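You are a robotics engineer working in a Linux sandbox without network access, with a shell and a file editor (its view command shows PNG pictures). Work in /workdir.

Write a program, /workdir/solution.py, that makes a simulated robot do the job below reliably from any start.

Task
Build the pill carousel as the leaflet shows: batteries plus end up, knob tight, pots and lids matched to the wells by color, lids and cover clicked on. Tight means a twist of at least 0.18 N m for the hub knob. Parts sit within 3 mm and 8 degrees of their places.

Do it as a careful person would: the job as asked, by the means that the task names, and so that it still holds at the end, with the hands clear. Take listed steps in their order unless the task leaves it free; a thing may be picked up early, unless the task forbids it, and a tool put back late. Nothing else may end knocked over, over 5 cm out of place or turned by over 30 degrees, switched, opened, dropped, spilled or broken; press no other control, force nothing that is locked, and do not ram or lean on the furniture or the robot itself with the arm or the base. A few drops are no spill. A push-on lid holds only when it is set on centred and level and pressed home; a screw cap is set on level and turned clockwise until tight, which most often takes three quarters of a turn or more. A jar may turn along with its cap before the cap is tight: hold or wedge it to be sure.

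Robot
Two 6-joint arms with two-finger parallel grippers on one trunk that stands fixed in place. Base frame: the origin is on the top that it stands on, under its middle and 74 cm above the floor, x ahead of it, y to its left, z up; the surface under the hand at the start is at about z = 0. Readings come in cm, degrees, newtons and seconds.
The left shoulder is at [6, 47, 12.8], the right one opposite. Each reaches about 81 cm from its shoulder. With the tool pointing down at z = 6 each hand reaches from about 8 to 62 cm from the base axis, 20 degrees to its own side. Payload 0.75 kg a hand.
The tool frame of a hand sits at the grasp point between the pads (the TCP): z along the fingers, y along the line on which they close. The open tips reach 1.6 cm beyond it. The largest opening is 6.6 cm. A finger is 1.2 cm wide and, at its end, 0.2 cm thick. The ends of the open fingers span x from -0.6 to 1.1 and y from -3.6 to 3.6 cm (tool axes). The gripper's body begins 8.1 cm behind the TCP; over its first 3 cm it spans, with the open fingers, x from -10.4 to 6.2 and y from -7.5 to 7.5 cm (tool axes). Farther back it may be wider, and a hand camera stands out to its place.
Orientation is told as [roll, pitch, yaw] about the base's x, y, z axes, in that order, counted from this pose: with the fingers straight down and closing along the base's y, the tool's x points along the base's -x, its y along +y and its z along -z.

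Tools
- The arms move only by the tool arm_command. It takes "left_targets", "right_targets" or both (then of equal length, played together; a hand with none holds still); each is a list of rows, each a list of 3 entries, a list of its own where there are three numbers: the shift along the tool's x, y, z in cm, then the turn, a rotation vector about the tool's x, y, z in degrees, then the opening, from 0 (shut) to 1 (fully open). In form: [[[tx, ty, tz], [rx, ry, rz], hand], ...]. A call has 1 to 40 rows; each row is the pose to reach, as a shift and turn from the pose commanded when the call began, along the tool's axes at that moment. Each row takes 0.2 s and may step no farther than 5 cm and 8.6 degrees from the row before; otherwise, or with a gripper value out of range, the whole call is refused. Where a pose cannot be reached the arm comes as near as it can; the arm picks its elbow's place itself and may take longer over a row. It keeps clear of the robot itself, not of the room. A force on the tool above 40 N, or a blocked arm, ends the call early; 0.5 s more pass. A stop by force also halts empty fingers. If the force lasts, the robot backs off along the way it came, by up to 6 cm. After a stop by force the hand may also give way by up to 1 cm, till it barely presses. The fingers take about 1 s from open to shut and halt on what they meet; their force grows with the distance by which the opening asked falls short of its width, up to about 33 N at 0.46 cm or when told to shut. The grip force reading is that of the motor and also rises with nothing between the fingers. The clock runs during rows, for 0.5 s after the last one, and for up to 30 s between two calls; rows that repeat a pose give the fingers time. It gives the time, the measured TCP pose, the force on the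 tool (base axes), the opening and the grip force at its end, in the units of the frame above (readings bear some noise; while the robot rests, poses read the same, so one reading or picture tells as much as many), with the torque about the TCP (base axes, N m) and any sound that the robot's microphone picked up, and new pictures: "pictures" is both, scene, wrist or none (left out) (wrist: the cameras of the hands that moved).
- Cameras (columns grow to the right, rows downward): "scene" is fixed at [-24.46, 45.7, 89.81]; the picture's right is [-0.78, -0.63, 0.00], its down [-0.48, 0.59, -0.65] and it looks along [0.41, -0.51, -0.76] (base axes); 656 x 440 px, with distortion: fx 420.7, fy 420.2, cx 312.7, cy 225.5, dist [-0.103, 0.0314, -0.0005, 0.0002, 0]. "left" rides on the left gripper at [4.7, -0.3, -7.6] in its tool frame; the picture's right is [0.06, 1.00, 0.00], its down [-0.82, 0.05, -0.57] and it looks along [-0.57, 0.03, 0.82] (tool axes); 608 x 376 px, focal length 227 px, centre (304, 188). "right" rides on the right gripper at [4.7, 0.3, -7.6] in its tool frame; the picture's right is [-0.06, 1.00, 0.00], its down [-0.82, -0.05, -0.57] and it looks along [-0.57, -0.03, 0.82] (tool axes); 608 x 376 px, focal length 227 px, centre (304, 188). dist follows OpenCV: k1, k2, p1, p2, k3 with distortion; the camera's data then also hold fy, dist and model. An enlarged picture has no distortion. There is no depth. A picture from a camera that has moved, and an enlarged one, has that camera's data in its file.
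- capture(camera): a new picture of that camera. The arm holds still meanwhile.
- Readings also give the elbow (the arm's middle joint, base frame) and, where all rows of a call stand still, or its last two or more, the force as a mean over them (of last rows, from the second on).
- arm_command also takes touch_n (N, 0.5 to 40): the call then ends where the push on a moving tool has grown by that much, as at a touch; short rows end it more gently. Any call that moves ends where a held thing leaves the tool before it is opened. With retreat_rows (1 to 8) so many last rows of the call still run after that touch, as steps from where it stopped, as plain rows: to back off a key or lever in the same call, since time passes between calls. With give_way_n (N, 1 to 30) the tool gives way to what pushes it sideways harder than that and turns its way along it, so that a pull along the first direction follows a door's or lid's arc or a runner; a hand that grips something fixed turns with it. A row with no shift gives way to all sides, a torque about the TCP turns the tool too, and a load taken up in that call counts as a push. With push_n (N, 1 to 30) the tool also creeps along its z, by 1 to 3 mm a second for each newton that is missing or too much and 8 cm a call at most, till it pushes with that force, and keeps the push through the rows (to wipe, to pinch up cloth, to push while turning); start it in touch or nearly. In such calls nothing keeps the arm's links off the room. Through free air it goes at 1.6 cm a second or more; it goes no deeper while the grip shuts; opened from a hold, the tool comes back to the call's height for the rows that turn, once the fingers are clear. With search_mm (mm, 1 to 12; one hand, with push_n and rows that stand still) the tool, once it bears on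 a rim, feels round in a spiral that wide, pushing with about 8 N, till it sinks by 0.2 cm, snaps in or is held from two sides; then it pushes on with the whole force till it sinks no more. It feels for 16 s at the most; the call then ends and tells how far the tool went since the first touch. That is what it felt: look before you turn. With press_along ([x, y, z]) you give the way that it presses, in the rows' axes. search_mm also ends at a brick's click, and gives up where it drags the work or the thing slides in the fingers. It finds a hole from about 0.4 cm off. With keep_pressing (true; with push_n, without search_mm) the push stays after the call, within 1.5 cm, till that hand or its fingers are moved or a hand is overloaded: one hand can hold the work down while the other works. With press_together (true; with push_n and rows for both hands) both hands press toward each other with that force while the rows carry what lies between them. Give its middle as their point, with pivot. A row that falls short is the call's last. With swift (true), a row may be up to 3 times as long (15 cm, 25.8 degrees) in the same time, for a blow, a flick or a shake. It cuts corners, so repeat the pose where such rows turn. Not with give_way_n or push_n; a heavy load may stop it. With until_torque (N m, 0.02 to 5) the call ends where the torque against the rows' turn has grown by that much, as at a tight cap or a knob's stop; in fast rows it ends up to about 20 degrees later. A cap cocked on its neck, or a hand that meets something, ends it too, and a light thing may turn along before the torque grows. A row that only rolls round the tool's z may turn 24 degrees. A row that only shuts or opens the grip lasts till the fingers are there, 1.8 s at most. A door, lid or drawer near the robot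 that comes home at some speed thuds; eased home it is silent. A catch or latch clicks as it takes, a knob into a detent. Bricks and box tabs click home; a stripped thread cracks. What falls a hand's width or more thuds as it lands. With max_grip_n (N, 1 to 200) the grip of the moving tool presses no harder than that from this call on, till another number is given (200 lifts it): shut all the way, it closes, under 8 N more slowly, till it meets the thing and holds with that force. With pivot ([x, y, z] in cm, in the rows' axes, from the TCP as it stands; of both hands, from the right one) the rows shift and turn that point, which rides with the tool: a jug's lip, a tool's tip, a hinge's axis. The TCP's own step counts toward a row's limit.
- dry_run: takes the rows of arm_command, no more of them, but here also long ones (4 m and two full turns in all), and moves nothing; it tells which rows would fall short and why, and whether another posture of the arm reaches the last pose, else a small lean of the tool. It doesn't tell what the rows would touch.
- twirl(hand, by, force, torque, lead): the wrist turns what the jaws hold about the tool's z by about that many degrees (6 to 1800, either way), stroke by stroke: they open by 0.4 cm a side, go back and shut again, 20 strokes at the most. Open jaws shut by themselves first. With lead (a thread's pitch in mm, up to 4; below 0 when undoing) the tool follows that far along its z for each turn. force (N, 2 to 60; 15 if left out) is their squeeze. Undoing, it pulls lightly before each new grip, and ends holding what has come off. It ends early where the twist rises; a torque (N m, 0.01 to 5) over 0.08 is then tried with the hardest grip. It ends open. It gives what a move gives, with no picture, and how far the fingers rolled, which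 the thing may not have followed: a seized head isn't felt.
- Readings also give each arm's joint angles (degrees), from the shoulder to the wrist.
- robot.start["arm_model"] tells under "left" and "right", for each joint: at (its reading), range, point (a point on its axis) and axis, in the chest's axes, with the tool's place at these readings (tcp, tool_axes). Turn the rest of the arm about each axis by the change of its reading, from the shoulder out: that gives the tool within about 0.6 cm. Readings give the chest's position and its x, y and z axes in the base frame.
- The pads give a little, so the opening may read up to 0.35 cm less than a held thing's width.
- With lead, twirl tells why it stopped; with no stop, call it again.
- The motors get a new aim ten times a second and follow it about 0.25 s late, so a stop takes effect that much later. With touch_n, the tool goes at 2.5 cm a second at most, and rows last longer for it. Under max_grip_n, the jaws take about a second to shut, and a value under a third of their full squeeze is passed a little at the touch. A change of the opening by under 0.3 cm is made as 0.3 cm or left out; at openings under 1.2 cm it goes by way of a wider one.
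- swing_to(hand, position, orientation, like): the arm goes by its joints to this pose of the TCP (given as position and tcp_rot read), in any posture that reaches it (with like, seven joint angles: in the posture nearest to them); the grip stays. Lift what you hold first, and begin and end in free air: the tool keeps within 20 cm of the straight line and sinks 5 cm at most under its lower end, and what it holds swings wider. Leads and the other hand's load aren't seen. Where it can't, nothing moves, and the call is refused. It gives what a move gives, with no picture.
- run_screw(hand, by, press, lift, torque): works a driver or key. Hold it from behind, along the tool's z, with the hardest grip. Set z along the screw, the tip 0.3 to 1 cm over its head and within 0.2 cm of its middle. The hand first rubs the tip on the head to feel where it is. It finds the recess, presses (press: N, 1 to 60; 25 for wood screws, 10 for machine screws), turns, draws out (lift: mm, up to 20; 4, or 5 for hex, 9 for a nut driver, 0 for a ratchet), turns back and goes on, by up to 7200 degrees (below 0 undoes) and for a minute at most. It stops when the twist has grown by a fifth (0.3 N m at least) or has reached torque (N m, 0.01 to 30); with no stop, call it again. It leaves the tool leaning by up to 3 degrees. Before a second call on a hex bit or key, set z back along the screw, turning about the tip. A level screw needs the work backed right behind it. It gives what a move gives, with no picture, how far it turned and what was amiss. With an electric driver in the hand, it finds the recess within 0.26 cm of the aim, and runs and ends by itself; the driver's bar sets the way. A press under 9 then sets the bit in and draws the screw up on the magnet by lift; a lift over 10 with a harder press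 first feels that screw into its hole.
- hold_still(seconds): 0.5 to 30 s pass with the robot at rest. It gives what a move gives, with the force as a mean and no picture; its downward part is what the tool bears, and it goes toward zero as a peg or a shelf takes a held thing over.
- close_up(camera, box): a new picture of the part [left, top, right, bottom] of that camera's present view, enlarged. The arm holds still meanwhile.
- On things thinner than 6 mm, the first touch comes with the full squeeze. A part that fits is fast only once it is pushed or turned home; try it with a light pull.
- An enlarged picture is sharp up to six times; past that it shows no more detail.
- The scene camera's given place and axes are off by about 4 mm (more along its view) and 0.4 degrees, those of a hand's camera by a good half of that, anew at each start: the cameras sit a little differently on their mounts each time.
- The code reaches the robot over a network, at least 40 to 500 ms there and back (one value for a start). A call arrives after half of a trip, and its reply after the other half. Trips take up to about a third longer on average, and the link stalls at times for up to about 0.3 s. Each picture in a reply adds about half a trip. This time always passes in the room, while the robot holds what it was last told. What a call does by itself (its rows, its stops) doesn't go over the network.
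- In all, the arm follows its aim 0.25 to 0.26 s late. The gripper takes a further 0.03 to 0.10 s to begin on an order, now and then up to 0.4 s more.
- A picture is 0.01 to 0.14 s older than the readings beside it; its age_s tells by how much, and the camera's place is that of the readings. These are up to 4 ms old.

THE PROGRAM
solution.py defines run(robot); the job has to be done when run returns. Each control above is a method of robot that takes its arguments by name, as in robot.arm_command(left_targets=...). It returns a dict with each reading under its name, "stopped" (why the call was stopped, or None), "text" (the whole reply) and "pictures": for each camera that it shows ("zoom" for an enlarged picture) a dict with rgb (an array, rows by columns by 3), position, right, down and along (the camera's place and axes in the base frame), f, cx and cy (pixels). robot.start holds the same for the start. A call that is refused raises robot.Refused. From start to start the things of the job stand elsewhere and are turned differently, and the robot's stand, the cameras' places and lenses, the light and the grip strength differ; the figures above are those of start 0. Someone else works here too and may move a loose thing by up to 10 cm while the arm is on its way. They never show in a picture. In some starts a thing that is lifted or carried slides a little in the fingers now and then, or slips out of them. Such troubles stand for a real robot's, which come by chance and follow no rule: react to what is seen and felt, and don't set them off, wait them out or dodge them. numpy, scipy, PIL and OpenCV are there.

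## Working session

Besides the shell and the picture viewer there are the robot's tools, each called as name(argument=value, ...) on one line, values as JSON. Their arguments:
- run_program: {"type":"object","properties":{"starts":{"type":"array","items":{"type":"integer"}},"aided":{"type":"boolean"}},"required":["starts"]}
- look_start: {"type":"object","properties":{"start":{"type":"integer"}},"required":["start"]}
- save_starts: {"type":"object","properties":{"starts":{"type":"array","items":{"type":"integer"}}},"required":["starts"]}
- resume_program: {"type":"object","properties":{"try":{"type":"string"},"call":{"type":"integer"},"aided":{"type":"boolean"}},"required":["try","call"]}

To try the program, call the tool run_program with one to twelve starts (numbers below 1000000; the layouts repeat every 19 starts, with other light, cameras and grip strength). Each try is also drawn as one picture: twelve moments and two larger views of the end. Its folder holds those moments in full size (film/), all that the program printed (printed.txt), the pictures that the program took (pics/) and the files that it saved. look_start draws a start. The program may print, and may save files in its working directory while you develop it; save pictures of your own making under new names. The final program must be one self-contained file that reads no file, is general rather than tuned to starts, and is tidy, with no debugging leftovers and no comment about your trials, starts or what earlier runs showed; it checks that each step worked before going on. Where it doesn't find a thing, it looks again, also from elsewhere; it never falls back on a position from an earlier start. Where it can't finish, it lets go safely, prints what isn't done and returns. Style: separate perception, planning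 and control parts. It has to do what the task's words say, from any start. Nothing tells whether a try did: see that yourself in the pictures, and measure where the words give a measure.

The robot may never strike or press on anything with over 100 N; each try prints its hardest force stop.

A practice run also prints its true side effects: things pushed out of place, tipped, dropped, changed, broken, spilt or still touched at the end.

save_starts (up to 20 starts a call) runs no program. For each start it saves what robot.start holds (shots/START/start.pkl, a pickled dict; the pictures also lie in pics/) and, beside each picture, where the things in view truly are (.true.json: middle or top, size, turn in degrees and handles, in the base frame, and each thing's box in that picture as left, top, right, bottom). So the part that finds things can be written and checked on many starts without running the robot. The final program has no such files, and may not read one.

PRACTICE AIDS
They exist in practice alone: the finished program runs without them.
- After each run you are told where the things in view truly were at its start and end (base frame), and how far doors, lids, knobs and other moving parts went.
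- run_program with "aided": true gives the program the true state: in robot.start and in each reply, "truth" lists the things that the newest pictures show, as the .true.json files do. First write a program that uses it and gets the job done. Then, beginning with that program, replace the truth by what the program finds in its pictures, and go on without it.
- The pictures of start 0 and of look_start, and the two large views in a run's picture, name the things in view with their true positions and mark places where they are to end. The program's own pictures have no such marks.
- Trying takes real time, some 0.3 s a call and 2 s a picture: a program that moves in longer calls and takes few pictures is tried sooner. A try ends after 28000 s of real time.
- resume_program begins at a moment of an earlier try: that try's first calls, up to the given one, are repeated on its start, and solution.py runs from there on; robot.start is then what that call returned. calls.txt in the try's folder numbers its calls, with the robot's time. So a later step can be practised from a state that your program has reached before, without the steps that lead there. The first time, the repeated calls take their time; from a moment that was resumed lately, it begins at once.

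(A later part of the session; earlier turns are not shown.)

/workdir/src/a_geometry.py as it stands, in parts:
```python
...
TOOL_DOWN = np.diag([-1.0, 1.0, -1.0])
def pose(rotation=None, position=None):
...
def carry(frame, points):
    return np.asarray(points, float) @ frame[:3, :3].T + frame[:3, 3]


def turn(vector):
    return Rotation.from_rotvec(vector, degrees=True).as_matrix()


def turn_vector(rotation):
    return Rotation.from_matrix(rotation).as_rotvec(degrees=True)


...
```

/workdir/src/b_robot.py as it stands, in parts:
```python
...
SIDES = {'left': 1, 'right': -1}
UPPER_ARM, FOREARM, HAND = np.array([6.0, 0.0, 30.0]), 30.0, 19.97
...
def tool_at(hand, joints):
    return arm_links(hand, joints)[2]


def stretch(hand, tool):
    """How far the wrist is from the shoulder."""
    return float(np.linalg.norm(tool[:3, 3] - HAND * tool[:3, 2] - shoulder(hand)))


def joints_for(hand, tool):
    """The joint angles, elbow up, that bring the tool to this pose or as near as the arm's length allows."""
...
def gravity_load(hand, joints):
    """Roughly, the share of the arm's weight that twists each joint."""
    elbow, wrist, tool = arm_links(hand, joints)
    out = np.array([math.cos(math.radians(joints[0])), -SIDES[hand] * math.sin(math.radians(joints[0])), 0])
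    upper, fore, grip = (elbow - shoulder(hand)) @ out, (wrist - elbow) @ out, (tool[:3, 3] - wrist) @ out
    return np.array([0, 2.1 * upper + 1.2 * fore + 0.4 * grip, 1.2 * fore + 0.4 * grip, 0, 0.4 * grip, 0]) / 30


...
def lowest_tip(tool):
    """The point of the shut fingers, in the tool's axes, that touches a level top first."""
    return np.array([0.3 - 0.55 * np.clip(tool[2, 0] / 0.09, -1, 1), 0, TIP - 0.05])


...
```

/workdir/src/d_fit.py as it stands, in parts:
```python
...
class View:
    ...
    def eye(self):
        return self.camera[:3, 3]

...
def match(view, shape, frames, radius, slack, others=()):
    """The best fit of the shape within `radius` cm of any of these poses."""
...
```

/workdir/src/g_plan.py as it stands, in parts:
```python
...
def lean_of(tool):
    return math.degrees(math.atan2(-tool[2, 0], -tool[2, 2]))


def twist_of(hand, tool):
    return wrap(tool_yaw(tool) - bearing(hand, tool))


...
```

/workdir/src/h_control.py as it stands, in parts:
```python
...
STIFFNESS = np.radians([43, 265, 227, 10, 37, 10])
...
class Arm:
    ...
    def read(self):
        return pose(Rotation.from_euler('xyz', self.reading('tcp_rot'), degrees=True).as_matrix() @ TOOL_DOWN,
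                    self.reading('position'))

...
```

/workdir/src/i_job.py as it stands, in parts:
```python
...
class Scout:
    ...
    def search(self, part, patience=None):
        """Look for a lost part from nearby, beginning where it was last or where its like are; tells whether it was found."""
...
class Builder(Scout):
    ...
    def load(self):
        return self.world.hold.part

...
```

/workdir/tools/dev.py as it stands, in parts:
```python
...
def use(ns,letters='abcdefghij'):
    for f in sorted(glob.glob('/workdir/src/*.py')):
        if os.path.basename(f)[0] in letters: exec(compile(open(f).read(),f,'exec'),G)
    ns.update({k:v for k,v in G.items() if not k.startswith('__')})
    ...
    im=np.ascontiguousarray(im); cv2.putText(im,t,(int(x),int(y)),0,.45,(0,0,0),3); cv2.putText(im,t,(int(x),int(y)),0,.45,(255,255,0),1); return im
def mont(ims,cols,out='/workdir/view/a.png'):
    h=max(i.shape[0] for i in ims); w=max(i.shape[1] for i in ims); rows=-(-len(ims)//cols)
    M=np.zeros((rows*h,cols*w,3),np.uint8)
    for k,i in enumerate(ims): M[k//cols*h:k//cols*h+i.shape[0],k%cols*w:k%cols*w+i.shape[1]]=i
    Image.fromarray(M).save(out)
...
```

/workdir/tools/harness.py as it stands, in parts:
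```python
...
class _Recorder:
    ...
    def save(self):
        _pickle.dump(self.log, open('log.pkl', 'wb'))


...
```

View /workdir/runs/027_start82/film.png

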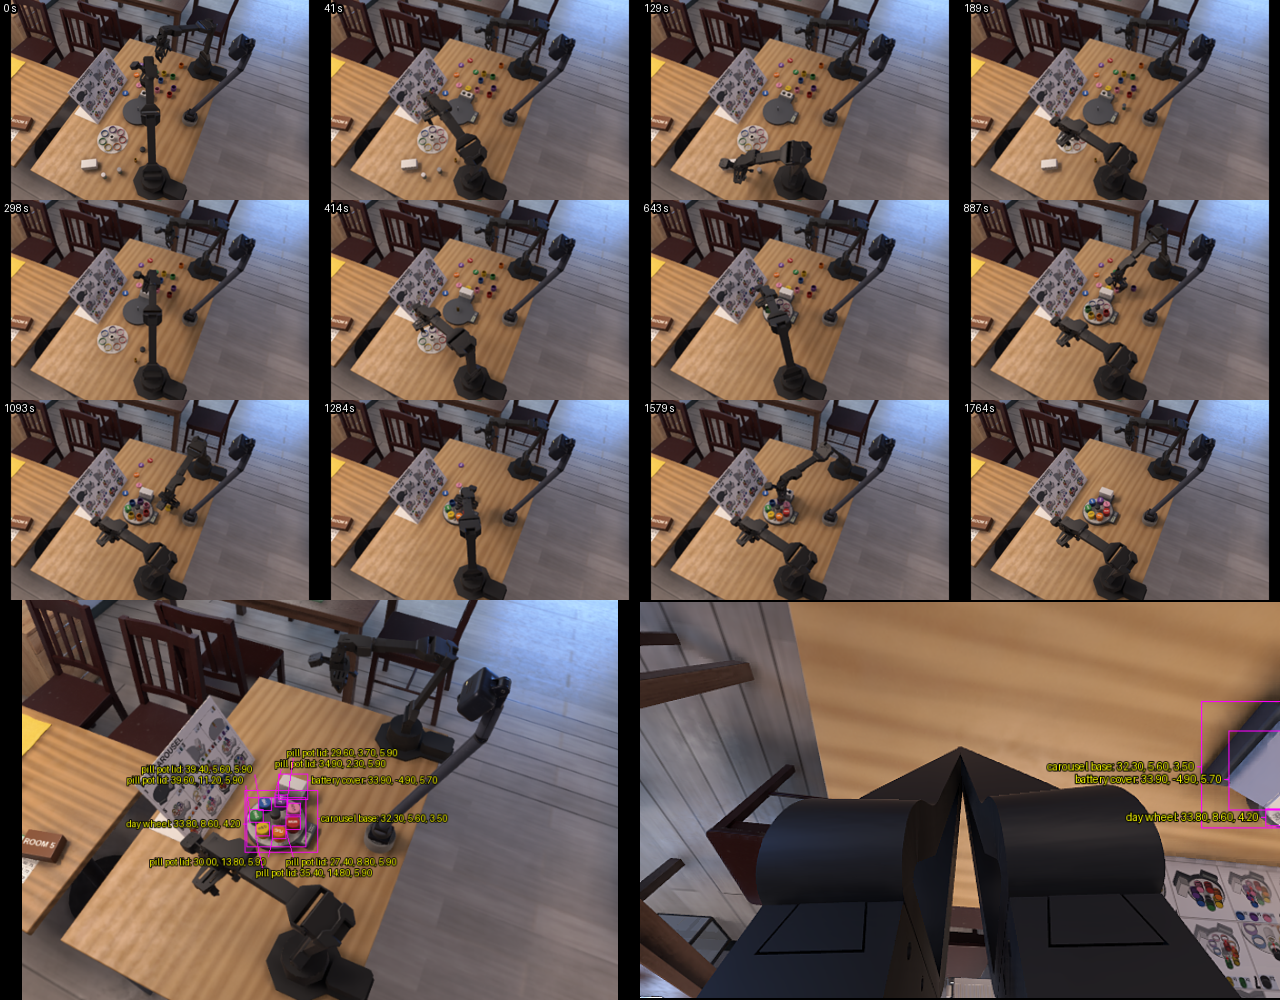

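```bash
cd /workdir; awk -F'[][ ]' '$2>=150 && $2<=172' runs/027_start82/notes.txt | grep -v "verify\|audit\|cand \|observe battery" | cut -c1-200; cat > tools/p1.py <<'EOF'
"""press data: p1.py PREFIX"""
import sys,glob,re,pickle,numpy as np
np.set_printoptions(precision=2,suppress=True,linewidth=200)
for pre in sys.argv[1:]:
  for d in sorted(glob.glob(f'/workdir/runs/{pre}*')):
    L=open(d+'/notes.txt').read().split('\n'); log=pickle.load(open(d+'/log.pkl','rb')); mv=None
    for l in L:
        if ' MOVE ' in l: mv=re.search(r'MOVE (.*) (left|right) cost \S+ lean (\S+) twist \S+ (\S+)',l).groups()
        m=re.match(r'\[(\d+) .*press (\d\d) z (\[.*?\]) F (\[.*?\])(.*)',l)
        if m:
            n=int(m[1]); h=mv[1]; a,b=log[n-1][2],log[n][2]
            dp=np.array(b[h+'_position'])-a[h+'_position']; F=np.array(eval(m[4]))
            if m[2]!='17' or 'snap' not in m[5] or np.linalg.norm(dp[:2])>0.6 or np.linalg.norm(F)>30:
                print(d[-7:],n,mv,m[2],'dp',dp,'F',F,'|F| %.0f'%np.linalg.norm(F),'dq',(np.array(b[h+'_joint angles'])-a[h+'_joint angles'])[[0,1,3,4,5,6]],m[5])
EOF
python tools/p1.py 027
```

```text
[150 p40 512s]    gripped cover gap 4.62 26.10 off [-0.16  0.01 -0.03]
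[150 p40 512s]    tight route -0.50
[151 p40 515s]    travel right miss [-0.12 -0.26 -0.02  0.32  0.09 -0.25] bias [ 0.   -0.02  0.05  0.    0.24  0.  ]
[152 p41 516s]    in hand cover sup 0.81 260 firm pos [0.19 0.06 4.04] moved [ 0.11  0.07 -0.1 ] [ 0.09 -0.17 -0.16] tint [21.43  0.09  0.58]
[152 p41 516s]    observe base right sup 0.65 54 miss [ 0.06  0.05 -0.27] [-0.17 -0.2   0.  ] sur 1.07 now [ 34.31   8.94 -89.56] tint [270.     0.05   0.31]
[153 p41 520s]    slide off [-0.11 -0.06 -0.24] F [-1.7, -1.2, -2.0]
[154 p42 521s]    in hand cover sup 0.82 261 firm pos [0.2  0.07 4.05] moved [ 0.12  0.07 -0.1 ] [-0.05 -0.16 -0.12] tint [22.5   0.09  0.7 ]
[154 p42 521s]    observe base right sup 0.53 11 miss [-0.18  0.07 -0.  ] [ 0.02 -0.03 -0.  ] sur inf now [ 34.31   8.94 -89.56] tint [260.     0.04   0.33]
[155 p42 524s]    dip moved [-0.01 -0.23 -0.1   0.03 -0.12 -0.02]
[155 p42 524s]    line up 0 [-0.06  0.05]
[156 p42 527s]    line up 1 [-0.07  0.14]
[157 p42 529s]    line up 2 [-0.04  0.15]
[158 p42 532s]    line up 3 [0.05 0.21]
[159 p42 535s]    line up 4 [-0.07  0.13]
[160 p42 537s]    line up 5 [-0.09  0.12]
[161 p42 540s]    line up 6 [0.09 0.18]
[162 p42 543s]    dip moved [-0.04 -0.37  0.16  0.12  0.17 -0.05]
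[162 p42 543s]    ENTRY cover 0.55 -0.30 [34.39 -4.75  4.09] F [3.0, 4.3, 0.3] stretch 53.17 
[163 p42 545s]    dip moved [ 0.01 -0.11 -0.07  0.06  0.29  0.1 ]
[163 p42 545s]    ENTRY cover 0.90 -0.76 [34.26 -4.87  3.63] F [-4.4, -5.3, -3.3] stretch 53.19 
[164 p42 547s]    slide off [-0.07 -0.03 -0.06] F [1.0, 0.2, -1.5]
[164 p42 547s]    HOME cover [-0.08 -0.03  0.09]
[167 p42 551s]    slide off [-0.06 -0.01  0.16] F [0.0, 0.3, 0.5]
[168 p43 552s]    observe base right sup 0.36 86 miss [ 0.14 -0.05 -0.17] [ 0.39  0.81 -0.02] sur inf now [ 34.31   8.94 -89.56] tint [270.     0.05   0.31]
[168 p43 552s]    seated cover sup 0.88 242 True [0.08 0.05 0.09] 0.20
[168 p43 552s]    FITTED cover [ 0.   -0.05 -0.  ] 179.92
[170 p43 554s]    slide off [-0.2   0.07 -0.12] F [0.0, 0.3, -1.9]
[170 p43 554s]    line up 0 [-0.23  0.02]
[171 p43 556s]    line up 1 [-0.08  0.02]
[172 p43 558s]    dip moved [-0.04 -0.31  0.15  0.02 -0.56 -0.12]
start78 383 ('green lid', 'left', '-0.00', '-41.37') 17 dp [-0.02 -0.01 -0.1 ] F [ 1.2 -0.7 18.3] |F| 18 dq [ 0.  -0.1  0.3  0.1 -0.4 -0.1]  
start78 384 ('green lid', 'left', '-0.00', '-41.37') 22 dp [ 0.   -0.03 -0.08] F [ 1.  -1.6 23.2] |F| 23 dq [ 0.   0.1  0.1  0.  -0.4  0. ]  heard: snap
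start78 498 ('purple lid', 'right', '10.00', '21.99') 17 dp [ 0.18 -0.25 -0.58] F [ 5.2 11.6 19.1] |F| 23 dq [ 0.2  0.5  0.1 -1.1  0.2  0. ]  
start78 499 ('purple lid', 'right', '10.00', '21.99') 22 dp [-0.04 -0.01 -0.09] F [ 0.2  3.6 23.4] |F| 24 dq [ 0.2  0.1 -0.1 -0.8  0.   0. ]  heard: snap
start80 144 ('cover', 'left', '20.00', '70.16') 17 dp [-0.26 -0.08 -0.4 ] F [  7.2 -17.4  23.6] |F| 30 dq [-1.1 -0.3  0.5  4.  -0.7  0. ]  heard: snap
start80 442 ('green lid', 'left', '-0.00', '-4.13') 17 dp [ 0.   -0.03 -0.22] F [ 4.  -4.2 18.9] |F| 20 dq [ 0.   0.3  0.1  0.  -0.3  0. ]  
start80 443 ('green lid', 'left', '-0.00', '-4.13') 22 dp [ 0.04 -0.07 -0.11] F [ 3.3 -5.4 26.2] |F| 27 dq [ 0.   0.   0.1  0.  -0.3  0. ]  heard: snap
start82 134 ('cover', 'left', '20.00', '62.29') 17 dp [-1.07 -0.14 -0.78] F [-2.   8.6 15.8] |F| 18 dq [-0.4 -0.1  0.6  4.6  0.1  0.1]  
start82 135 ('cover', 'left', '20.00', '62.29') 22 dp [ 0.1   0.09 -0.06] F [ 11.9 -16.   29.9] |F| 36 dq [-1.4 -0.2  0.   3.8  0.   0.1]  
start82 584 ('orange lid', 'left', '-0.00', '80.39') 17 dp [-0.03  0.05 -0.13] F [ 1.8 -3.  19.4] |F| 20 dq [ 0.1  0.1  0.1 -0.2  0.   0. ]  
start82 585 ('orange lid', 'left', '-0.00', '80.39') 22 dp [ 0.03 -0.01 -0.1 ] F [ 0.3 -0.2 23.2] |F| 23 dq [ 0.   0.   0.2 -0.1 -0.3  0. ]  heard: snap
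start83 560 ('blue lid', 'left', '-0.00', '26.21') 17 dp [ 0.03 -0.1  -0.17] F [ 2.5 -6.3 19.8] |F| 21 dq [ 0.1  0.1  0.2 -0.1 -0.5  0. ]  
start83 561 ('blue lid', 'left', '-0.00', '26.21') 22 dp [ 0.   -0.02 -0.06] F [  6.2 -10.   29. ] |F| 31 dq [ 0.1 -0.2  0.5 -0.3 -0.6  0. ]  heard: snap
start84 521 ('pink lid', 'right', '-0.00', '21.99') 17 dp [-0.09 -0.03 -0.27] F [-0.1  1.4 18.7] |F| 19 dq [ 0.   0.3  0.1  0.2 -0.1  0. ]  
start84 522 ('pink lid', 'right', '-0.00', '21.99') 22 dp [ 0.08  0.01 -0.08] F [ 3.7  3.7 29.2] |F| 30 dq [ 0.   0.   0.1 -0.2 -0.3  0. ]  heard: snap
start86 492 ('green lid', 'left', '-0.00', '-5.38') 17 dp [ 0.03  0.02 -0.04] F [ 4.9 -4.7 19.8] |F| 21 dq [-0.1 -0.1  0.2  0.  -0.2  0. ]  
start86 493 ('green lid', 'left', '-0.00', '-5.38') 22 dp [ 0.01  0.01 -0.09] F [-7.2 10.1 21.9] |F| 25 dq [ 0.   0.1  0.1 -0.1 -0.1  0. ]  heard: snap
start86 561 ('orange lid', 'right', '10.00', '-19.27') 17 dp [-0.28 -0.15 -0.71] F [ 6.  11.7 19.3] |F| 23 dq [0.  0.4 0.5 0.8 0.2 0. ]  
start86 562 ('orange lid', 'right', '10.00', '-19.27') 22 dp [ 0.02 -0.01 -0.06] F [ 3.   4.4 24.7] |F| 25 dq [-0.4 -0.1  0.2  0.9 -0.3  0.1]  heard: snap
start86 585 ('red lid', 'right', '-0.00', '25.75') 17 dp [-0.08 -0.11 -0.65] F [ 0.7  0.5 14.7] |F| 15 dq [ 0.   0.4  0.5  0.1 -0.3  0.1]  
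start86 586 ('red lid', 'right', '-0.00', '25.75') 22 dp [ 0.02 -0.03 -0.13] F [ 1.5  2.2 23.8] |F| 24 dq [-0.1 -0.1  0.4  0.  -0.4  0. ]  heard: snap
start86 635 ('purple lid', 'right', '-0.00', '-37.61') 17 dp [ 0.03 -0.02 -0.15] F [ 0.4 -0.3 17.7] |F| 18 dq [ 0.   0.   0.3 -0.2 -0.4  0. ]  
start86 636 ('purple lid', 'right', '-0.00', '-37.61') 22 dp [-0.03  0.01 -0.09] F [ 1.6  1.9 25.2] |F| 25 dq [ 0.1  0.1  0.2 -0.1 -0.1  0. ]  heard: snap
start87 134 ('cover', 'left', '20.00', '70.22') 17 dp [-0.57 -0.04 -0.4 ] F [-1.   8.  18.9] |F| 21 dq [-1.  -0.1  0.   4.6  0.2  0. ]  
start87 135 ('cover', 'left', '20.00', '70.22') 22 dp [ 0.15  0.13 -0.04] F [  9.  -11.3  30.5] |F| 34 dq [-1.6 -0.2 -0.1  4.1 -0.2 -0.1]  heard: snap
start87 585 ('red lid', 'left', '-0.00', '-18.89') 17 dp [-0.05 -0.02 -0.23] F [ 1.5 -3.6 19.4] |F| 20 dq [ 0.   0.2  0.2  0.2 -0.3  0. ]  
start87 586 ('red lid', 'left', '-0.00', '-18.89') 22 dp [-0.01 -0.05 -0.04] F [ 2.8 -5.2 30.5] |F| 31 dq [ 0.   0.   0.1  0.1 -0.3  0. ]  heard: snap
start87 610 ('pink lid', 'right', '10.00', '17.85') 17 dp [ 0.02 -0.31 -0.33] F [ 3.9 11.  17.9] |F| 21 dq [ 0.   0.1  0.4 -0.5  0.4 -0.1]  
start87 611 ('pink lid', 'right', '10.00', '17.85') 22 dp [-0.08  0.04 -0.05] F [ 6.3 16.7 26.2] |F| 32 dq [ 0.3  0.   0.2 -0.7 -0.3  0. ]  heard: snap
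start88 126 ('cover', 'left', '20.00', '61.67') 17 dp [-0.74  0.03 -0.75] F [-1.3 10.5 14.6] |F| 18 dq [-0.8 -0.1  0.7  4.5  0.   0. ]  heard: snap
start89 445 ('orange lid', 'right', '-0.00', '8.57') 17 dp [-0.01  0.07 -0.08] F [ 1.1  3.6 18.8] |F| 19 dq [ 0.  -0.1  0.2  0.1 -0.5  0. ]  
start89 446 ('orange lid', 'right', '-0.00', '8.57') 22 dp [-0.04 -0.02 -0.09] F [ 0.4  1.9 25.1] |F| 25 dq [ 0.1  0.1  0.1 -0.2 -0.1  0.1]  heard: snap
start90 435 ('green lid', 'left', '-0.00', '-12.29') 17 dp [-0.03  0.06 -0.25] F [ 1.6 -1.2 20.7] |F| 21 dq [ 0.   0.1  0.3  0.  -0.3  0. ]  
start90 436 ('green lid', 'left', '-0.00', '-12.29') 22 dp [ 0.01  0.01 -0.09] F [ 5.1 -6.7 27.9] |F| 29 dq [-0.1 -0.1  0.4  0.2 -0.5  0. ]  heard: snap
start94 402 ('yellow lid', 'right', '-0.00', '10.60') 17 dp [-0.09  0.02 -0.25] F [ 1.7  1.7 19.5] |F| 20 dq [ 0.  -0.1  0.7  0.1 -0.6  0. ]  
start94 403 ('yellow lid', 'right', '-0.00', '10.60') 22 dp [ 0.03 -0.01 -0.1 ] F [ 4.8  5.8 27.2] |F| 28 dq [ 0.  -0.1  0.3  0.1 -0.4  0. ]  heard: snap
start94 478 ('pink lid', 'right', '-0.00', '-19.81') 17 dp [-0.05  0.02 -0.08] F [ 1.1 -0.1 17. ] |F| 17 dq [ 0.  -0.1  0.2  0.  -0.1  0. ]  
start94 479 ('pink lid', 'right', '-0.00', '-19.81') 22 dp [ 0.   -0.01 -0.11] F [ 4.8  8.5 26.9] |F| 29 dq [ 0.   0.   0.2  0.  -0.3  0. ]  heard: snap
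start94 531 ('blue lid', 'right', '-0.00', '75.35') 17 dp [-0.1  -0.08 -0.35] F [ 2.7  4.1 17.8] |F| 18 dq [ 0.   0.3  0.3  0.1 -0.1  0. ]  
start94 532 ('blue lid', 'right', '-0.00', '75.35') 22 dp [ 0.03  0.   -0.08] F [ 3.1  4.6 24.9] |F| 26 dq [ 0.   0.   0.1  0.  -0.3  0. ]  heard: snap
```

```bash
cd /workdir; cat > tools/p2.py <<'EOF'
from dev import *
import re
use(globals())
rows=[]
for d in sorted(glob.glob('/workdir/runs/027*')+glob.glob('/workdir/runs/025*')):
    L=open(d+'/notes.txt').read().split('\n'); log=pickle.load(open(d+'/log.pkl','rb'))
    for l in L:
        if ' MOVE ' in l: h=re.search(r'MOVE (.*) (left|right) cost',l)[2]
        m=re.match(r'\[(\d+) .*press (\d\d) z',l)
        if m:
            n=int(m[1]); a,b=log[n-1][2],log[n][2]; force=int(m[2])
            T=lambda r:pose(Rotation.from_euler('xyz',r[h+'_tcp_rot'],degrees=True).as_matrix()@TOOL_DOWN,r[h+'_position'])
            q0,q1=joints_for(h,T(a)),joints_for(h,T(b)); tip=lowest_tip(T(a))
            sink=np.array([carry(tool_at(h,q0-s/2),tip)[2]-carry(tool_at(h,q0+s/2),tip)[2] for s in np.eye(6)])
            bend=force*np.degrees(sink)/100/STIFFNESS; band=0.22+0.245*np.abs(gravity_load(h,q0))
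            err=q0+bend+np.clip(bend/.3,-1,1)*band-q1
            F,M=np.array(b[h+'_contact_force']),np.array(b[h+'_ft_torque']); tau=[]
            for s in np.eye(6):
                A,B=tool_at(h,q1-s/2),tool_at(h,q1+s/2)
                tau.append(-(F@(B[:3,3]-A[:3,3])/100+M@np.radians(turn_vector(B[:3,:3]@A[:3,:3].T)))/np.radians(1))
            rows.append((err,np.array(tau),bend,q1-q0))
E,Tq,Bd,D=[np.array(x) for x in zip(*rows)]
for j in range(6):
    k=np.polyfit(E[:,j],Tq[:,j],1); print(j+1,'K Nm/rad',np.degrees(k[0]).round(1),'off',k[1].round(2),'err range',E[:,j].min().round(1),E[:,j].max().round(1),'res',np.std(Tq[:,j]-np.polyval(k,E[:,j])).round(2))
for i in np.argsort(-np.abs(Bd[:,3]))[:14]: print(Bd[i,3].round(2),D[i,3].round(2),E[i,3].round(2),Tq[i,3].round(2))
EOF
cd tools; python p2.py
```

```text
1 K Nm/rad 79.1 off 0.06 err range -1.2 1.6 res 0.34
2 K Nm/rad 214.3 off 0.06 err range 1.7 4.2 res 1.15
3 K Nm/rad 126.9 off 3.33 err range 0.8 2.4 res 2.05
4 K Nm/rad 17.9 off -0.0 err range -3.2 3.3 res 0.44
5 K Nm/rad 84.4 off 0.33 err range -0.6 2.2 res 1.04
6 K Nm/rad -6.1 off -0.01 err range -0.2 0.2 res 0.06
8.76 5.71 3.27 2.29
-6.75 -3.8 -3.18 -2.08
6.15 4.03 2.34 1.83
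6.1 4.6 1.72 1.54
6.04 4.66 1.6 1.14
5.78 4.09 1.92 1.75
5.68 3.8 2.11 1.98
5.48 4.43 1.27 1.44
5.35 3.89 1.68 1.58
5.13 3.54 1.81 1.96
5.11 3.78 1.55 1.84
-4.94 -3.96 -1.2 -1.13
4.78 4.22 0.77 1.45
3.63 3.17 0.68 1.16
```

```bash
cd /workdir; awk -F'[][ ]' '$2>=650 && $2<=790' runs/027_start82/notes.txt | grep -v "verify\|audit\|cand \|observe battery\|observe wheel" | cut -c1-175 | sed 's/tint.*//' | awk '/line up/{s=s" "$(NF-2)$(NF-1)$NF; next} {if(s!="")print "      LU",s; s=""; print}'
```

```text
[650 p120 1627s]    slide off [-0.14  0.04  0.34] F [4.9, 10.2, 2.5]
[650 p120 1627s] CHECKPOINT 650 purple lid
[650 p120 1628s] MOVE purple lid right cost 3.68 lean 10.00 twist -3.67 -31.46 play 0.90 0.35 stop None
[651 p120 1631s]    travel right miss [-0.03 -0.   -0.09 -0.05 -0.03 -0.24] bias [ 0.   -0.07  0.35  0.    0.14  0.  ]
[652 p121 1632s]    observe purple lid right sup 0.81 168 miss [0.29 0.26 0.03] [-0.41 -0.28  0.  ] sur 0.74 now [ 51.42 -31.5    0.06] 
[654 p121 1633s]    slide off [-0.09 -0.13 -0.25] F [-3.7, -1.7, -1.5]
      LU  0[-0.05-0.12]
[655 p121 1634s]    slide off [ 0.06 -0.05 -0.14] F [4.5, 2.2, 1.9]
[656 p121 1635s]    gripped purple lid gap 4.28 26.60 off [ 0.1  -0.03 -0.12]
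[657 p121 1642s]    travel right miss [ 0.11 -0.43  0.59  0.34 -0.42 -0.03] bias [ 0.   -0.07  0.33  0.    0.14  0.  ]
[658 p122 1643s]    in hand purple lid sup 0.81 305 firm pos [0.38 0.01 1.8 ] moved [0.04 0.01 0.03] [ 0.3   0.25 -0.07] 
[658 p122 1643s]    observe purple pot right sup 0.81 55 miss [-0.06 -0.02  0.25] [0.16 0.78 0.  ] sur 1.65 now [  6.18   1.44 150.6 ] 
[659 p122 1645s]    slide off [-0.17  0.13 -0.14] F [3.8, 6.6, -1.1]
[660 p123 1646s]    in hand purple lid sup 0.78 295 firm pos [0.38 0.   1.81] moved [0.04 0.   0.04] [ 0.39  0.26 -0.07] 
[660 p123 1647s]    observe purple pot right sup 0.30 70 miss [-0.45 -0.44 -0.02] [-0.62 -0.11  0.  ] sur inf now [  6.18   1.44 150.6 ] 
      LU  0[-0.140.16] 1[-0.080.19] 2[-0.10.16] 3[-0.080.29] 4[0.020.32] 5[-0.010.22] 6[0.060.36]
[667 p123 1664s]    dip moved [-0.01 -0.24 -0.12  0.    0.53  0.02]
[668 p123 1666s]    slide off [-0.2   0.12 -0.05] F [2.0, 4.6, -1.0]
[669 p124 1667s]    in hand purple lid sup 0.79 298 firm pos [0.38 0.   1.8 ] moved [0.03 0.   0.04] [ 0.41  0.27 -0.09] 
[669 p124 1667s]    observe purple pot right sup 0.24 39 miss [-0.06 -0.43 -0.  ] [-0.52 -0.03  0.  ] sur inf now [  6.18   1.44 150.6 ] 
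      LU  0[-0.170.17] 1[-0.210.08] 2[-0.160.09] 3[-0.180.09] 4[-0.12-0.02] 5[-0.060.25] 6[-0.010.21]
[676 p124 1686s]    dip moved [-0.01 -0.34  0.26  0.17 -0.17  0.02]
[677 p124 1688s]    slide off [-0.21  0.01  0.15] F [-7.3, -10.9, -3.4]
[678 p125 1689s]    in hand purple lid sup 0.79 307 firm pos [0.37 0.01 1.79] moved [0.03 0.01 0.04] [ 0.34  0.31 -0.08] 
[678 p125 1689s]    observe purple pot right sup 0.31 73 miss [-0.45 -0.45 -0.17] [-0.39 -0.23  0.  ] sur inf now [  6.18   1.44 150.6 ] 
      LU  0[-0.32-0.05] 1[-0.110.14] 2[-0.10.2] 3[-0.080.31] 4[0.10.24] 5[0.0.2] 6[-0.140.15]
[685 p125 1707s]    dip moved [-0.02 -0.32 -0.21  0.04 -0.07 -0.01]
[685 p125 1707s] MISHAP the purple lid does not go in 
[687 p125 1710s]    slide off [-0.19 -0.08  0.11] F [-6.4, -11.0, -3.6]
[687 p125 1710s] MOVE purple lid right cost 1.87 lean 10.32 twist False -31.80 play 0.00 0.35 stop None
[688 p125 1712s]    travel right miss [ 0.03 -0.35  1.05  0.28 -0.48  0.  ] bias [ 0.   -0.15  0.43  0.    0.05  0.  ]
[689 p126 1713s]    in hand purple lid sup 0.79 310 firm pos [0.37 0.01 1.77] moved [0.04 0.   0.04] [ 0.32  0.28 -0.09] 
[689 p126 1713s]    observe purple pot right sup 0.90 30 miss [-0.08 -0.05  0.32] [-0.3   0.43  0.  ] sur 1.75 now [  6.18   1.45 150.59] 
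[690 p126 1717s]    slide off [-0.09  0.01 -0.39] F [4.8, 9.3, -0.8]
[691 p127 1718s]    in hand purple lid sup 0.79 286 firm pos [0.37 0.02 1.77] moved [0.03 0.   0.04] [ 0.34  0.26 -0.06] 
[691 p127 1718s]    observe purple pot right sup 0.00 0 miss [0. 0. 0.] [0. 0. 0.] sur inf now [  6.18   1.45 150.59] 
[692 p127 1721s]    dip moved [-0.01 -0.42  0.09  0.18  0.25 -0.03]
      LU  0[-0.2-0.03] 1[-0.050.28] 2[-0.020.28] 3[-0.020.39] 4[0.050.29] 5[-0.10.28] 6[-0.040.27]
[699 p127 1736s]    dip moved [-0.   -0.09  0.38 -0.06 -0.07 -0.01]
[700 p127 1737s]    slide off [-0.19  0.04  0.04] F [-2.1, -3.4, -0.4]
[701 p128 1738s]    in hand purple lid sup 0.79 299 firm pos [0.36 0.02 1.77] moved [0.03 0.   0.04] [ 0.33  0.32 -0.09] 
[701 p128 1738s]    observe purple pot right sup 0.32 71 miss [-0.46 -0.44 -0.16] [-0.28 -0.17  0.  ] sur inf now [  6.18   1.45 150.6 ] 
      LU  0[-0.130.06] 1[-0.070.21] 2[-0.130.11] 3[-0.020.25] 4[-0.070.26] 5[-0.080.25] 6[-0.10.12]
[708 p128 1755s]    dip moved [-0.01 -0.7   0.1   0.04 -0.25 -0.11]
[708 p128 1755s]    ENTRY purple lid 0.55 0.11 [35.3   2.99  6.26] F [0.8, 2.5, 1.3] stretch 56.63 
[709 p128 1760s]    dip moved [ 0.03 -0.85 -0.27 -0.17  0.24  0.05]
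[709 p128 1760s]    ENTRY purple lid 0.90 0.11 [35.33  2.98  6.26] F [-3.5, -5.6, 0.5] stretch 56.69 
[710 p128 1763s]    dip moved [-0.01 -0.17 -0.3   0.04  0.   -0.01]
[711 p128 1764s]    slide off [-0.1   0.08 -0.02] F [5.7, 10.1, 0.9]
[712 p129 1765s]    in hand purple lid sup 0.78 293 firm pos [0.36 0.02 1.77] moved [0.03 0.   0.05] [ 0.28  0.34 -0.07] 
[712 p129 1765s]    observe purple pot right sup 0.33 120 miss [-0.74 -0.29 -0.28] [ 0.01 -0.65 -0.  ] sur inf now [  6.18   1.45 150.6 ] 
      LU  0[-0.170.07] 1[-0.15-0.03] 2[-0.08-0.01] 3[-0.120.16] 4[-0.050.29] [-0.080.2] 6[-0.040.19]
[719 p129 1783s]    dip moved [-0.03 -0.22  0.21  0.06 -0.41 -0.06]
[719 p129 1783s] MISHAP the purple lid does not go in 
[721 p129 1786s]    slide off [-0.23 -0.14  0.16] F [-5.2, -11.9, -3.6]
[721 p129 1786s] MOVE purple lid right cost 1.84 lean 10.35 twist False -31.84 play 0.00 0.35 stop None
[722 p129 1788s]    travel right miss [ 0.03 -0.18  0.48  0.22 -0.14  0.13] bias [ 0.   -0.22  0.53  0.   -0.04  0.  ]
[723 p130 1789s]    in hand purple lid sup 0.80 301 firm pos [0.36 0.02 1.75] moved [0.03 0.01 0.04] [ 0.29  0.31 -0.07] 
[723 p130 1790s]    observe purple pot right sup 0.84 44 miss [-0.07 -0.05  0.32] [-0.04  0.55  0.  ] sur 1.81 now [  6.18   1.47 150.61] 
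[724 p130 1793s]    slide off [-0.22 -0.03 -0.22] F [-2.1, -3.8, -3.3]
[725 p131 1794s]    in hand purple lid sup 0.81 292 firm pos [0.35 0.02 1.76] moved [0.03 0.01 0.04] [ 0.3   0.32 -0.08] 
[725 p131 1794s]    observe purple pot right sup 0.00 0 miss [0. 0. 0.] [0. 0. 0.] sur inf now [  6.19   1.47 150.61] 
[726 p131 1797s]    dip moved [ 0.   -0.25 -0.49  0.06 -0.03 -0.01]
      LU  0[-0.140.15] 1[-0.030.15] 2[-0.080.14] 3[-0.030.23] 4[-0.130.14] 5[-0.130.12] 6[-0.090.18]
[733 p131 1814s]    dip moved [-0.    0.05 -0.24 -0.03  0.4   0.  ]
[734 p131 1816s]    slide off [-0.12  0.06 -0.24] F [2.6, 2.8, -1.8]
[735 p132 1817s]    in hand purple lid sup 0.81 286 firm pos [0.36 0.03 1.75] moved [0.04 0.01 0.04] [ 0.25  0.37 -0.07] 
[735 p132 1817s]    observe purple pot right sup 0.00 0 miss [0. 0. 0.] [0. 0. 0.] sur inf now [  6.19   1.47 150.61] 
[736 p132 1820s]    dip moved [ 0.   -0.35  0.16  0.19 -0.17  0.02]
      LU  0[-0.120.12] 1[-0.020.22] [0.020.3] 3[-0.090.24] 4[-0.060.24] 5[-0.10.12] 6[-0.090.12]
[743 p132 1836s]    dip moved [-0.03 -0.5  -0.32  0.03  0.41 -0.03]
[743 p132 1836s]    ENTRY purple lid 0.55 0.11 [35.27  2.89  6.26] F [-4.6, -10.6, -2.6] stretch 56.65 
[744 p132 1840s]    dip moved [ 0.05 -0.79 -0.33 -0.14 -0.28 -0.02]
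[744 p132 1840s]    ENTRY purple lid 0.90 0.11 [35.37  3.09  6.26] F [4.0, 6.9, 5.9] stretch 56.71 
[745 p132 1843s]    dip moved [-0.01 -0.35  0.17  0.03  0.07  0.02]
[746 p132 1844s]    slide off [-0.09  0.11 -0.12] F [5.3, 9.0, -0.1]
[747 p133 1845s]    in hand purple lid sup 0.79 289 firm pos [0.35 0.03 1.74] moved [0.03 0.01 0.04] [ 0.25  0.42 -0.07] 
[747 p133 1846s]    observe purple pot right sup 0.32 24 miss [-0.   -0.25  0.  ] [-0.55 -0.03 -0.  ] sur inf now [  6.18   1.47 150.61] 
      LU  0[-0.170.12] 1[-0.14-0.08] 2[-0.130.13] 3[-0.080.11] 4[-0.070.27] 5[-0.140.14] 6[-0.170.14]
[754 p133 1865s]    dip moved [-0.04 -0.31  0.04 -0.04 -0.26 -0.08]
[754 p133 1865s] MISHAP the purple lid does not go in 
[756 p133 1868s]    slide off [-0.15 -0.02  0.16] F [-2.1, -6.8, -2.2]
[756 p133 1869s] MOVE purple lid right cost 1.51 lean 10.42 twist False 0.06 play 0.00 0.90 stop [ 48.  -22.5]
[757 p133 1875s]    travel right miss [-0.13  0.53 -0.44  0.16  0.01 -0.17] bias [ 0.   -0.26  0.63  0.   -0.07  0.  ]
[758 p134 1876s]    in hand purple lid sup 0.83 294 firm pos [0.35 0.03 1.74] moved [0.03 0.   0.04] [ 0.27  0.44 -0.06] 
[759 p134 1878s]    slide off [0.16 0.04 0.12] F [1.1, 0.0, 1.2]
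[762 p134 1882s]    slide off [0.04 0.1  0.07] F [-1.7, -1.2, -1.2]
[762 p134 1883s] MOVE purple lid right cost 3.60 lean 10.00 twist -0.15 -31.94 play 0.90 0.35 stop None
[763 p134 1885s]    travel right miss [-0.04  0.02 -0.04  0.04  0.03  0.1 ] bias [ 0.   -0.16  0.54  0.   -0.07  0.  ]
[764 p135 1886s]    observe purple lid right sup 0.81 170 miss [ 0.   -0.02  0.1 ] [-0.19 -0.16 -0.01] sur 0.72 now [ 48.21 -22.41  15.1 ] 
[766 p135 1887s]    slide off [-0.05  0.02 -0.27] F [-1.1, -0.3, -2.3]
      LU  0[-0.010.05]
[767 p135 1888s]    slide off [ 0.05  0.08 -0.13] F [4.4, 3.9, -1.9]
[768 p135 1890s]    gripped purple lid gap 4.28 25.30 off [-0.07  0.06 -0.15]
[769 p135 1896s]    travel right miss [ 0.11 -0.16  0.88  0.33 -0.31  0.  ] bias [ 0.   -0.16  0.53  0.   -0.06  0.  ]
[770 p136 1896s]    in hand purple lid sup 0.77 311 firm pos [0.32 0.02 1.79] moved [0.09 0.03 0.02] [ 0.21  0.46 -0.06] 
[770 p136 1897s]    observe purple pot right sup 0.00 0 miss [0. 0. 0.] [0. 0. 0.] sur inf now [  6.18   1.47 150.61] 
[771 p136 1899s]    slide off [-0.3   0.04  0.06] F [0.4, 0.5, 0.9]
[772 p137 1900s]    in hand purple lid sup 0.80 299 firm pos [0.32 0.03 1.79] moved [0.09 0.03 0.03] [ 0.18  0.53 -0.08] 
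[772 p137 1901s]    observe purple pot right sup 0.29 77 miss [-0.48 -0.44 -0.27] [-0.41 -0.41  0.  ] sur inf now [  6.18   1.47 150.61] 
      LU  0[-0.310.06] 1[-0.040.23] 2[-0.060.24] 3[0.020.08] 4[-0.080.03]
[777 p137 1914s]    dip moved [-0.02 -0.44 -0.11  0.   -0.15 -0.07]
[777 p137 1914s]    ENTRY purple lid 0.55 -0.03 [35.47  2.91  6.12] F [0.4, 0.9, -0.6] stretch 56.63 
[778 p137 1919s]    dip moved [ 0.04 -0.26 -0.11 -0.07  0.16  0.1 ]
[778 p137 1919s]    ENTRY purple lid 0.90 -0.58 [35.42  2.84  5.57] F [0.1, -0.9, -2.0] stretch 56.65 
[778 p137 1919s]    HOME purple lid [-0.06  0.03  0.32]
[781 p137 1925s]    slide off [-0.13 -0.01 -0.03] F [-3.6, -5.7, -3.1]
[782 p138 1926s]    observe purple pot right sup 0.00 0 miss [0. 0. 0.] [0. 0. 0.] sur inf now [  6.18   1.47 150.61] 
[782 p138 1927s]    seated purple lid sup 0.82 257 True [ 0.02 -0.    0.31] 0.28
[782 p138 1927s]    FITTED purple lid [ 0.09  0.03 -0.  ] -44.89
[784 p138 1929s]    slide off [-0.34 -0.02 -0.12] F [-4.4, -6.9, -3.6]
      LU  0[-0.38-0.07] 1[0.050.22] 2[-0.0.19] 3[-0.140.13]
[788 p138 1934s]    dip moved [-0.02 -0.19 -0.19  0.03 -0.04 -0.06]
[789 p138 1937s]    press 17 z [35.33  2.92  6.53] F [1.3, -0.1, 18.2] heard: snap
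```

```bash
cd /workdir; cat > tools/s1.py <<'EOF'
"""shake data"""
from dev import *
import re
use(globals())
def trace(d):
    log=pickle.load(open(d+'/log.pkl','rb')); aim={}; out=[]; last=log[0][2]
    T=lambda r,h:pose(Rotation.from_euler('xyz',r[h+'_tcp_rot'],degrees=True).as_matrix()@TOOL_DOWN,r[h+'_position'])
    for n,(name,a,r) in enumerate(log):
        if name=='swing_to': aim[a['hand']]=pose(Rotation.from_euler('xyz',a['orientation'],degrees=True).as_matrix()@TOOL_DOWN,a['position'])
        if name=='arm_command':
            h='left' if 'left_targets' in a else 'right'; rows=a[h+'_targets']
            if r.get('stopped'): aim.pop(h,None)
            if h in aim:
                qs=np.array([joints_for(h,aim[h]@pose(turn(x[1]),x[0])) for x in rows]); qa=joints_for(h,aim[h])
                aim[h]=aim[h]@pose(turn(rows[-1][1]),rows[-1][0])
                out.append(dict(n=n,h=h,before=joints_for(h,T(last,h)),after=joints_for(h,T(r,h)),aim0=qa,aims=qs,F=r[h+'_contact_force']))
        if 'left_position' in r: last=r
    return out
def is_shake(c): return len(c['aims'])==9 and np.abs(np.diff(c['aims'][:,[3,4]],axis=0)[0]).max()>1.7 and np.ptp(c['aims'][:,1])<.05
if __name__=='__main__':
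    for c in trace('/workdir/runs/'+sys.argv[1]):
        if int(sys.argv[2])<=c['n']<=int(sys.argv[3]):
            g=gravity_load(c['h'],c['after'])
            print(c['n'],'S' if is_shake(c) else ' ','moved',c['after']-c['before'],'aim moved',c['aims'][-1]-c['aim0'],'lag',c['after']-c['aims'][-1]-.46*g)
EOF
cd tools; python s1.py 027_start82 657 700
```

```text
657   moved [ 42.34  16.46 -45.82  -4.29  30.74  29.26] aim moved [ 42.17  16.86 -46.63  -4.65  31.03  29.13] lag [ 0.11 -0.49  0.92  0.34 -0.29 -0.03]
659   moved [-0.06  0.18  3.36 -0.05 -4.01  0.45] aim moved [-0.09 -0.19  3.65  0.07 -4.03  0.31] lag [ 0.14 -0.13  0.64  0.21 -0.27  0.12]
661 S moved [-0.03 -0.12  0.19 -0.01 -0.31 -0.11] aim moved [-0.   -0.    0.   -0.32 -0.11 -0.  ] lag [ 0.11 -0.25  0.83  0.52 -0.47  0.01]
662 S moved [ 0.03 -0.03  0.18 -0.09 -0.08  0.07] aim moved [-0.    0.    0.    0.09 -0.19 -0.  ] lag [ 0.14 -0.28  1.01  0.34 -0.36  0.08]
663 S moved [ 0.01 -0.08  0.13  0.08 -0.46  0.01] aim moved [-0.    0.    0.   -0.1  -0.17 -0.  ] lag [ 0.15 -0.37  1.13  0.52 -0.65  0.09]
664 S moved [-0.03  0.04 -0.22 -0.1   0.01 -0.02] aim moved [-0.    0.    0.   -0.02 -0.12 -0.  ] lag [ 0.12 -0.33  0.92  0.44 -0.52  0.07]
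665 S moved [ 0.02 -0.06  0.13 -0.12  0.13  0.05] aim moved [-0.    0.    0.    0.07  0.21 -0.  ] lag [ 0.14 -0.39  1.05  0.25 -0.6   0.12]
666 S moved [-0.03 -0.02 -0.11  0.09 -0.3  -0.05] aim moved [-0.    0.    0.   -0.05 -0.12 -0.  ] lag [ 0.11 -0.41  0.94  0.39 -0.77  0.07]
667   moved [-0.01 -0.4  -0.12  0.    0.53  0.02] aim moved [-0.   -0.42  0.   -0.   -0.   -0.  ] lag [ 0.1  -0.39  0.81  0.39 -0.24  0.08]
668   moved [-0.01  0.47  0.04  0.4   0.42 -0.17] aim moved [-0.    0.24  0.33  0.4   0.27  0.01] lag [ 0.1  -0.17  0.53  0.39 -0.08 -0.09]
670 S moved [-0.01 -0.04  0.26  0.02  0.    0.  ] aim moved [-0.    0.    0.   -0.23  0.05 -0.  ] lag [ 0.08 -0.2   0.79  0.64 -0.13 -0.09]
671 S moved [-0.   -0.08  0.1  -0.11 -0.18  0.03] aim moved [-0.    0.    0.    0.04 -0.   -0.  ] lag [ 0.08 -0.28  0.89  0.5  -0.31 -0.05]
672 S moved [ 0.02 -0.03  0.02 -0.    0.01  0.02] aim moved [-0.    0.    0.    0.01 -0.   -0.  ] lag [ 0.1  -0.32  0.91  0.49 -0.29 -0.04]
673 S moved [-0.01 -0.03  0.09 -0.24  0.09 -0.05] aim moved [-0.    0.    0.   -0.05 -0.   -0.  ] lag [ 0.09 -0.35  1.    0.3  -0.2  -0.08]
674 S moved [-0.02 -0.02 -0.03  0.22 -0.68  0.05] aim moved [-0.    0.    0.    0.02 -0.45 -0.  ] lag [ 0.08 -0.37  0.96  0.49 -0.43 -0.03]
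675 S moved [ 0.    0.09 -0.22 -0.17  0.24  0.02] aim moved [-0.    0.    0.    0.04  0.03 -0.  ] lag [ 0.08 -0.28  0.74  0.28 -0.22 -0.01]
676   moved [-0.01 -0.55  0.26  0.17 -0.17  0.02] aim moved [-0.   -0.34  0.   -0.   -0.   -0.  ] lag [ 0.06 -0.49  1.    0.45 -0.39  0.01]
677   moved [ 0.    0.39 -0.34  0.03  0.9  -0.03] aim moved [-0.03  0.3   0.07  0.2   0.29 -0.03] lag [ 0.1  -0.4   0.58  0.28  0.22  0.01]
679 S moved [-0.02 -0.    0.32 -0.21 -1.03 -0.1 ] aim moved [-0.    0.    0.   -0.41 -0.36 -0.  ] lag [ 0.08 -0.41  0.9   0.49 -0.46 -0.09]
680 S moved [-0.01 -0.14  0.23  0.06 -0.37  0.  ] aim moved [-0.    0.    0.    0.05 -0.31 -0.  ] lag [ 0.07 -0.54  1.13  0.5  -0.52 -0.09]
681 S moved [ 0.02  0.02 -0.05  0.06 -0.24  0.01] aim moved [-0.    0.    0.    0.02 -0.23 -0.  ] lag [ 0.09 -0.53  1.08  0.54 -0.53 -0.08]
682 S moved [-0.01  0.02 -0.09 -0.49  0.02  0.01] aim moved [-0.    0.    0.   -0.06  0.05 -0.  ] lag [ 0.08 -0.51  0.99  0.1  -0.56 -0.07]
683 S moved [-0.03 -0.02 -0.09  0.25  0.31 -0.01] aim moved [-0.    0.    0.   -0.    0.08 -0.  ] lag [ 0.05 -0.52  0.9   0.35 -0.34 -0.08]
684 S moved [0.02 0.04 0.29 0.21 0.   0.  ] aim moved [-0.    0.    0.    0.12  0.09 -0.  ] lag [ 0.07 -0.48  1.2   0.45 -0.42 -0.08]
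685   moved [-0.02 -0.57 -0.21  0.04 -0.07 -0.01] aim moved [-0.   -0.57  0.   -0.   -0.   -0.  ] lag [ 0.06 -0.48  0.98  0.49 -0.49 -0.09]
686   moved [ 0.03 -0.01  0.02 -0.09  0.05  0.05] aim moved [0. 0. 0. 0. 0. 0.] lag [ 0.09 -0.49  1.    0.4  -0.44 -0.04]
687   moved [-0.03 -0.9  -4.34  0.56  5.16 -0.64] aim moved [ 0.09 -0.66 -4.56  0.51  4.95 -0.55] lag [-0.03 -0.72  1.22  0.45 -0.23 -0.12]
688   moved [ 0.01  1.46  1.55 -0.46 -0.9   0.82] aim moved [-0.05  1.23  1.29 -0.3  -0.7   0.7 ] lag [ 0.03 -0.5   1.48  0.28 -0.43  0.  ]
690   moved [ 0.01  0.47  2.76 -0.2  -3.63  0.22] aim moved [ 0.03  0.11  3.13 -0.08 -3.43  0.38] lag [ 0.02 -0.14  1.11  0.17 -0.63 -0.16]
692   moved [-0.01 -0.81  0.09  0.18  0.25 -0.03] aim moved [-0.   -0.31  0.   -0.   -0.   -0.  ] lag [ 0.01 -0.64  1.21  0.35 -0.38 -0.19]
693 S moved [ 0.    0.08 -0.27  0.03 -0.68 -0.  ] aim moved [-0.    0.    0.   -0.1  -0.67 -0.  ] lag [ 0.01 -0.56  0.94  0.47 -0.39 -0.2 ]
694 S moved [-0.   -0.05  0.34 -0.07 -0.37  0.05] aim moved [-0.    0.    0.    0.    0.26 -0.  ] lag [ 0.01 -0.61  1.27  0.4  -1.01 -0.15]
695 S moved [ 0.03 -0.02  0.01  0.05 -0.26  0.02] aim moved [-0.    0.    0.    0.   -0.33 -0.  ] lag [ 0.03 -0.63  1.28  0.45 -0.95 -0.13]
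696 S moved [-0.01 -0.   -0.03 -0.24  0.18 -0.06] aim moved [-0.    0.    0.   -0.07 -0.01 -0.  ] lag [ 0.02 -0.63  1.25  0.29 -0.76 -0.19]
697 S moved [-0.01  0.02 -0.35  0.4   0.55 -0.06] aim moved [-0.    0.    0.    0.04  0.03 -0.  ] lag [ 0.01 -0.61  0.91  0.65 -0.23 -0.25]
698 S moved [ 0.01 -0.05 -0.06 -0.2  -0.    0.05] aim moved [-0.    0.    0.    0.04  0.34 -0.  ] lag [ 0.02 -0.66  0.85  0.4  -0.57 -0.2 ]
699   moved [-0.    0.32  0.38 -0.06 -0.07 -0.01] aim moved [-0.   -0.04  0.   -0.   -0.   -0.  ] lag [ 0.02 -0.31  1.23  0.34 -0.64 -0.21]
700   moved [ 0.01  0.34 -0.65  0.13  1.08  0.11] aim moved [-0.04  0.32  0.03  0.12  0.35 -0.04] lag [ 0.07 -0.29  0.56  0.35  0.1  -0.06]
```

```bash
cd /workdir; cat > tools/s2.py <<'EOF'
from s1 import *
import matplotlib; matplotlib.use('Agg'); import matplotlib.pyplot as plt
R=[]
for k,d in enumerate(sorted(glob.glob('/workdir/runs/027*')+glob.glob('/workdir/runs/025*'))):
    for c in trace(d):
        if is_shake(c):
            h=c['h']; q=c['after']; T=tool_at(h,q); lag=q-c['aims'][-1]-.46*gravity_load(h,q); sh=np.abs(np.diff(c['aims'],axis=0)[0])>1
            # height change per degree of points on the hand
            g=lambda j,p:(carry(tool_at(h,q-np.eye(6)[j]/2),p)[2]-carry(tool_at(h,q+np.eye(6)[j]/2),p)[2])/np.radians(1)
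            w=[0,0,-HAND]
            R.append([k,SIDES[h],sh[3],sh[4],lag[3],lag[4],lag[2],lag[1],stretch(h,T),g(3,[0,0,0])-g(3,w),g(3,[1,0,-HAND]),g(4,[0,0,0]),g(4,[1,0,-HAND]),twist_of(h,T),lean_of(T)])
R=np.array(R); np.save('/tmp/sh.npy',R); print(len(R))
fig,ax=plt.subplots(2,3,figsize=(15,8))
a=R[R[:,2]>0]; b=R[R[:,3]>0]
ax[0,0].scatter(a[:,9],a[:,4],c=a[:,0],s=8,cmap='tab20'); ax[0,0].set_title('J4 lag v z lever')
ax[0,1].scatter(a[:,10],a[:,4],c=a[:,0],s=8,cmap='tab20'); ax[0,1].set_title('J4 lag v x lever')
ax[0,2].scatter(a[:,0]+.2*a[:,1],a[:,4],c=a[:,1],s=8)
ax[1,0].scatter(b[:,11],b[:,5],c=b[:,0],s=8,cmap='tab20'); ax[1,0].set_title('J5 lag v z lever')
ax[1,1].scatter(b[:,8],b[:,5],c=b[:,0],s=8,cmap='tab20'); ax[1,1].set_title('J5 lag v stretch')
ax[1,2].scatter(b[:,6],b[:,5],c=b[:,8],s=8); ax[1,2].set_title('J5 lag v J3 lag')
plt.savefig('/workdir/view/a.png',dpi=80)
X=np.c_[a[:,9],a[:,10],np.ones(len(a))]; k=np.linalg.lstsq(X,a[:,4],rcond=None)[0]; print(k,a[:,4].std(),(a[:,4]-X@k).std())
X=np.c_[b[:,11],b[:,12],b[:,6],np.ones(len(b))]; k=np.linalg.lstsq(X,b[:,5],rcond=None)[0]; print(k,b[:,5].std(),(b[:,5]-X@k).std())
EOF
cd tools; python s2.py
```

```text
Traceback (most recent call last):
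  File "/workdir/tools/s2.py", line 2, in <module>
    import matplotlib; matplotlib.use('Agg'); import matplotlib.pyplot as plt
    ^^^^^^^^^^^^^^^^^
ModuleNotFoundError: No module named 'matplotlib'
```

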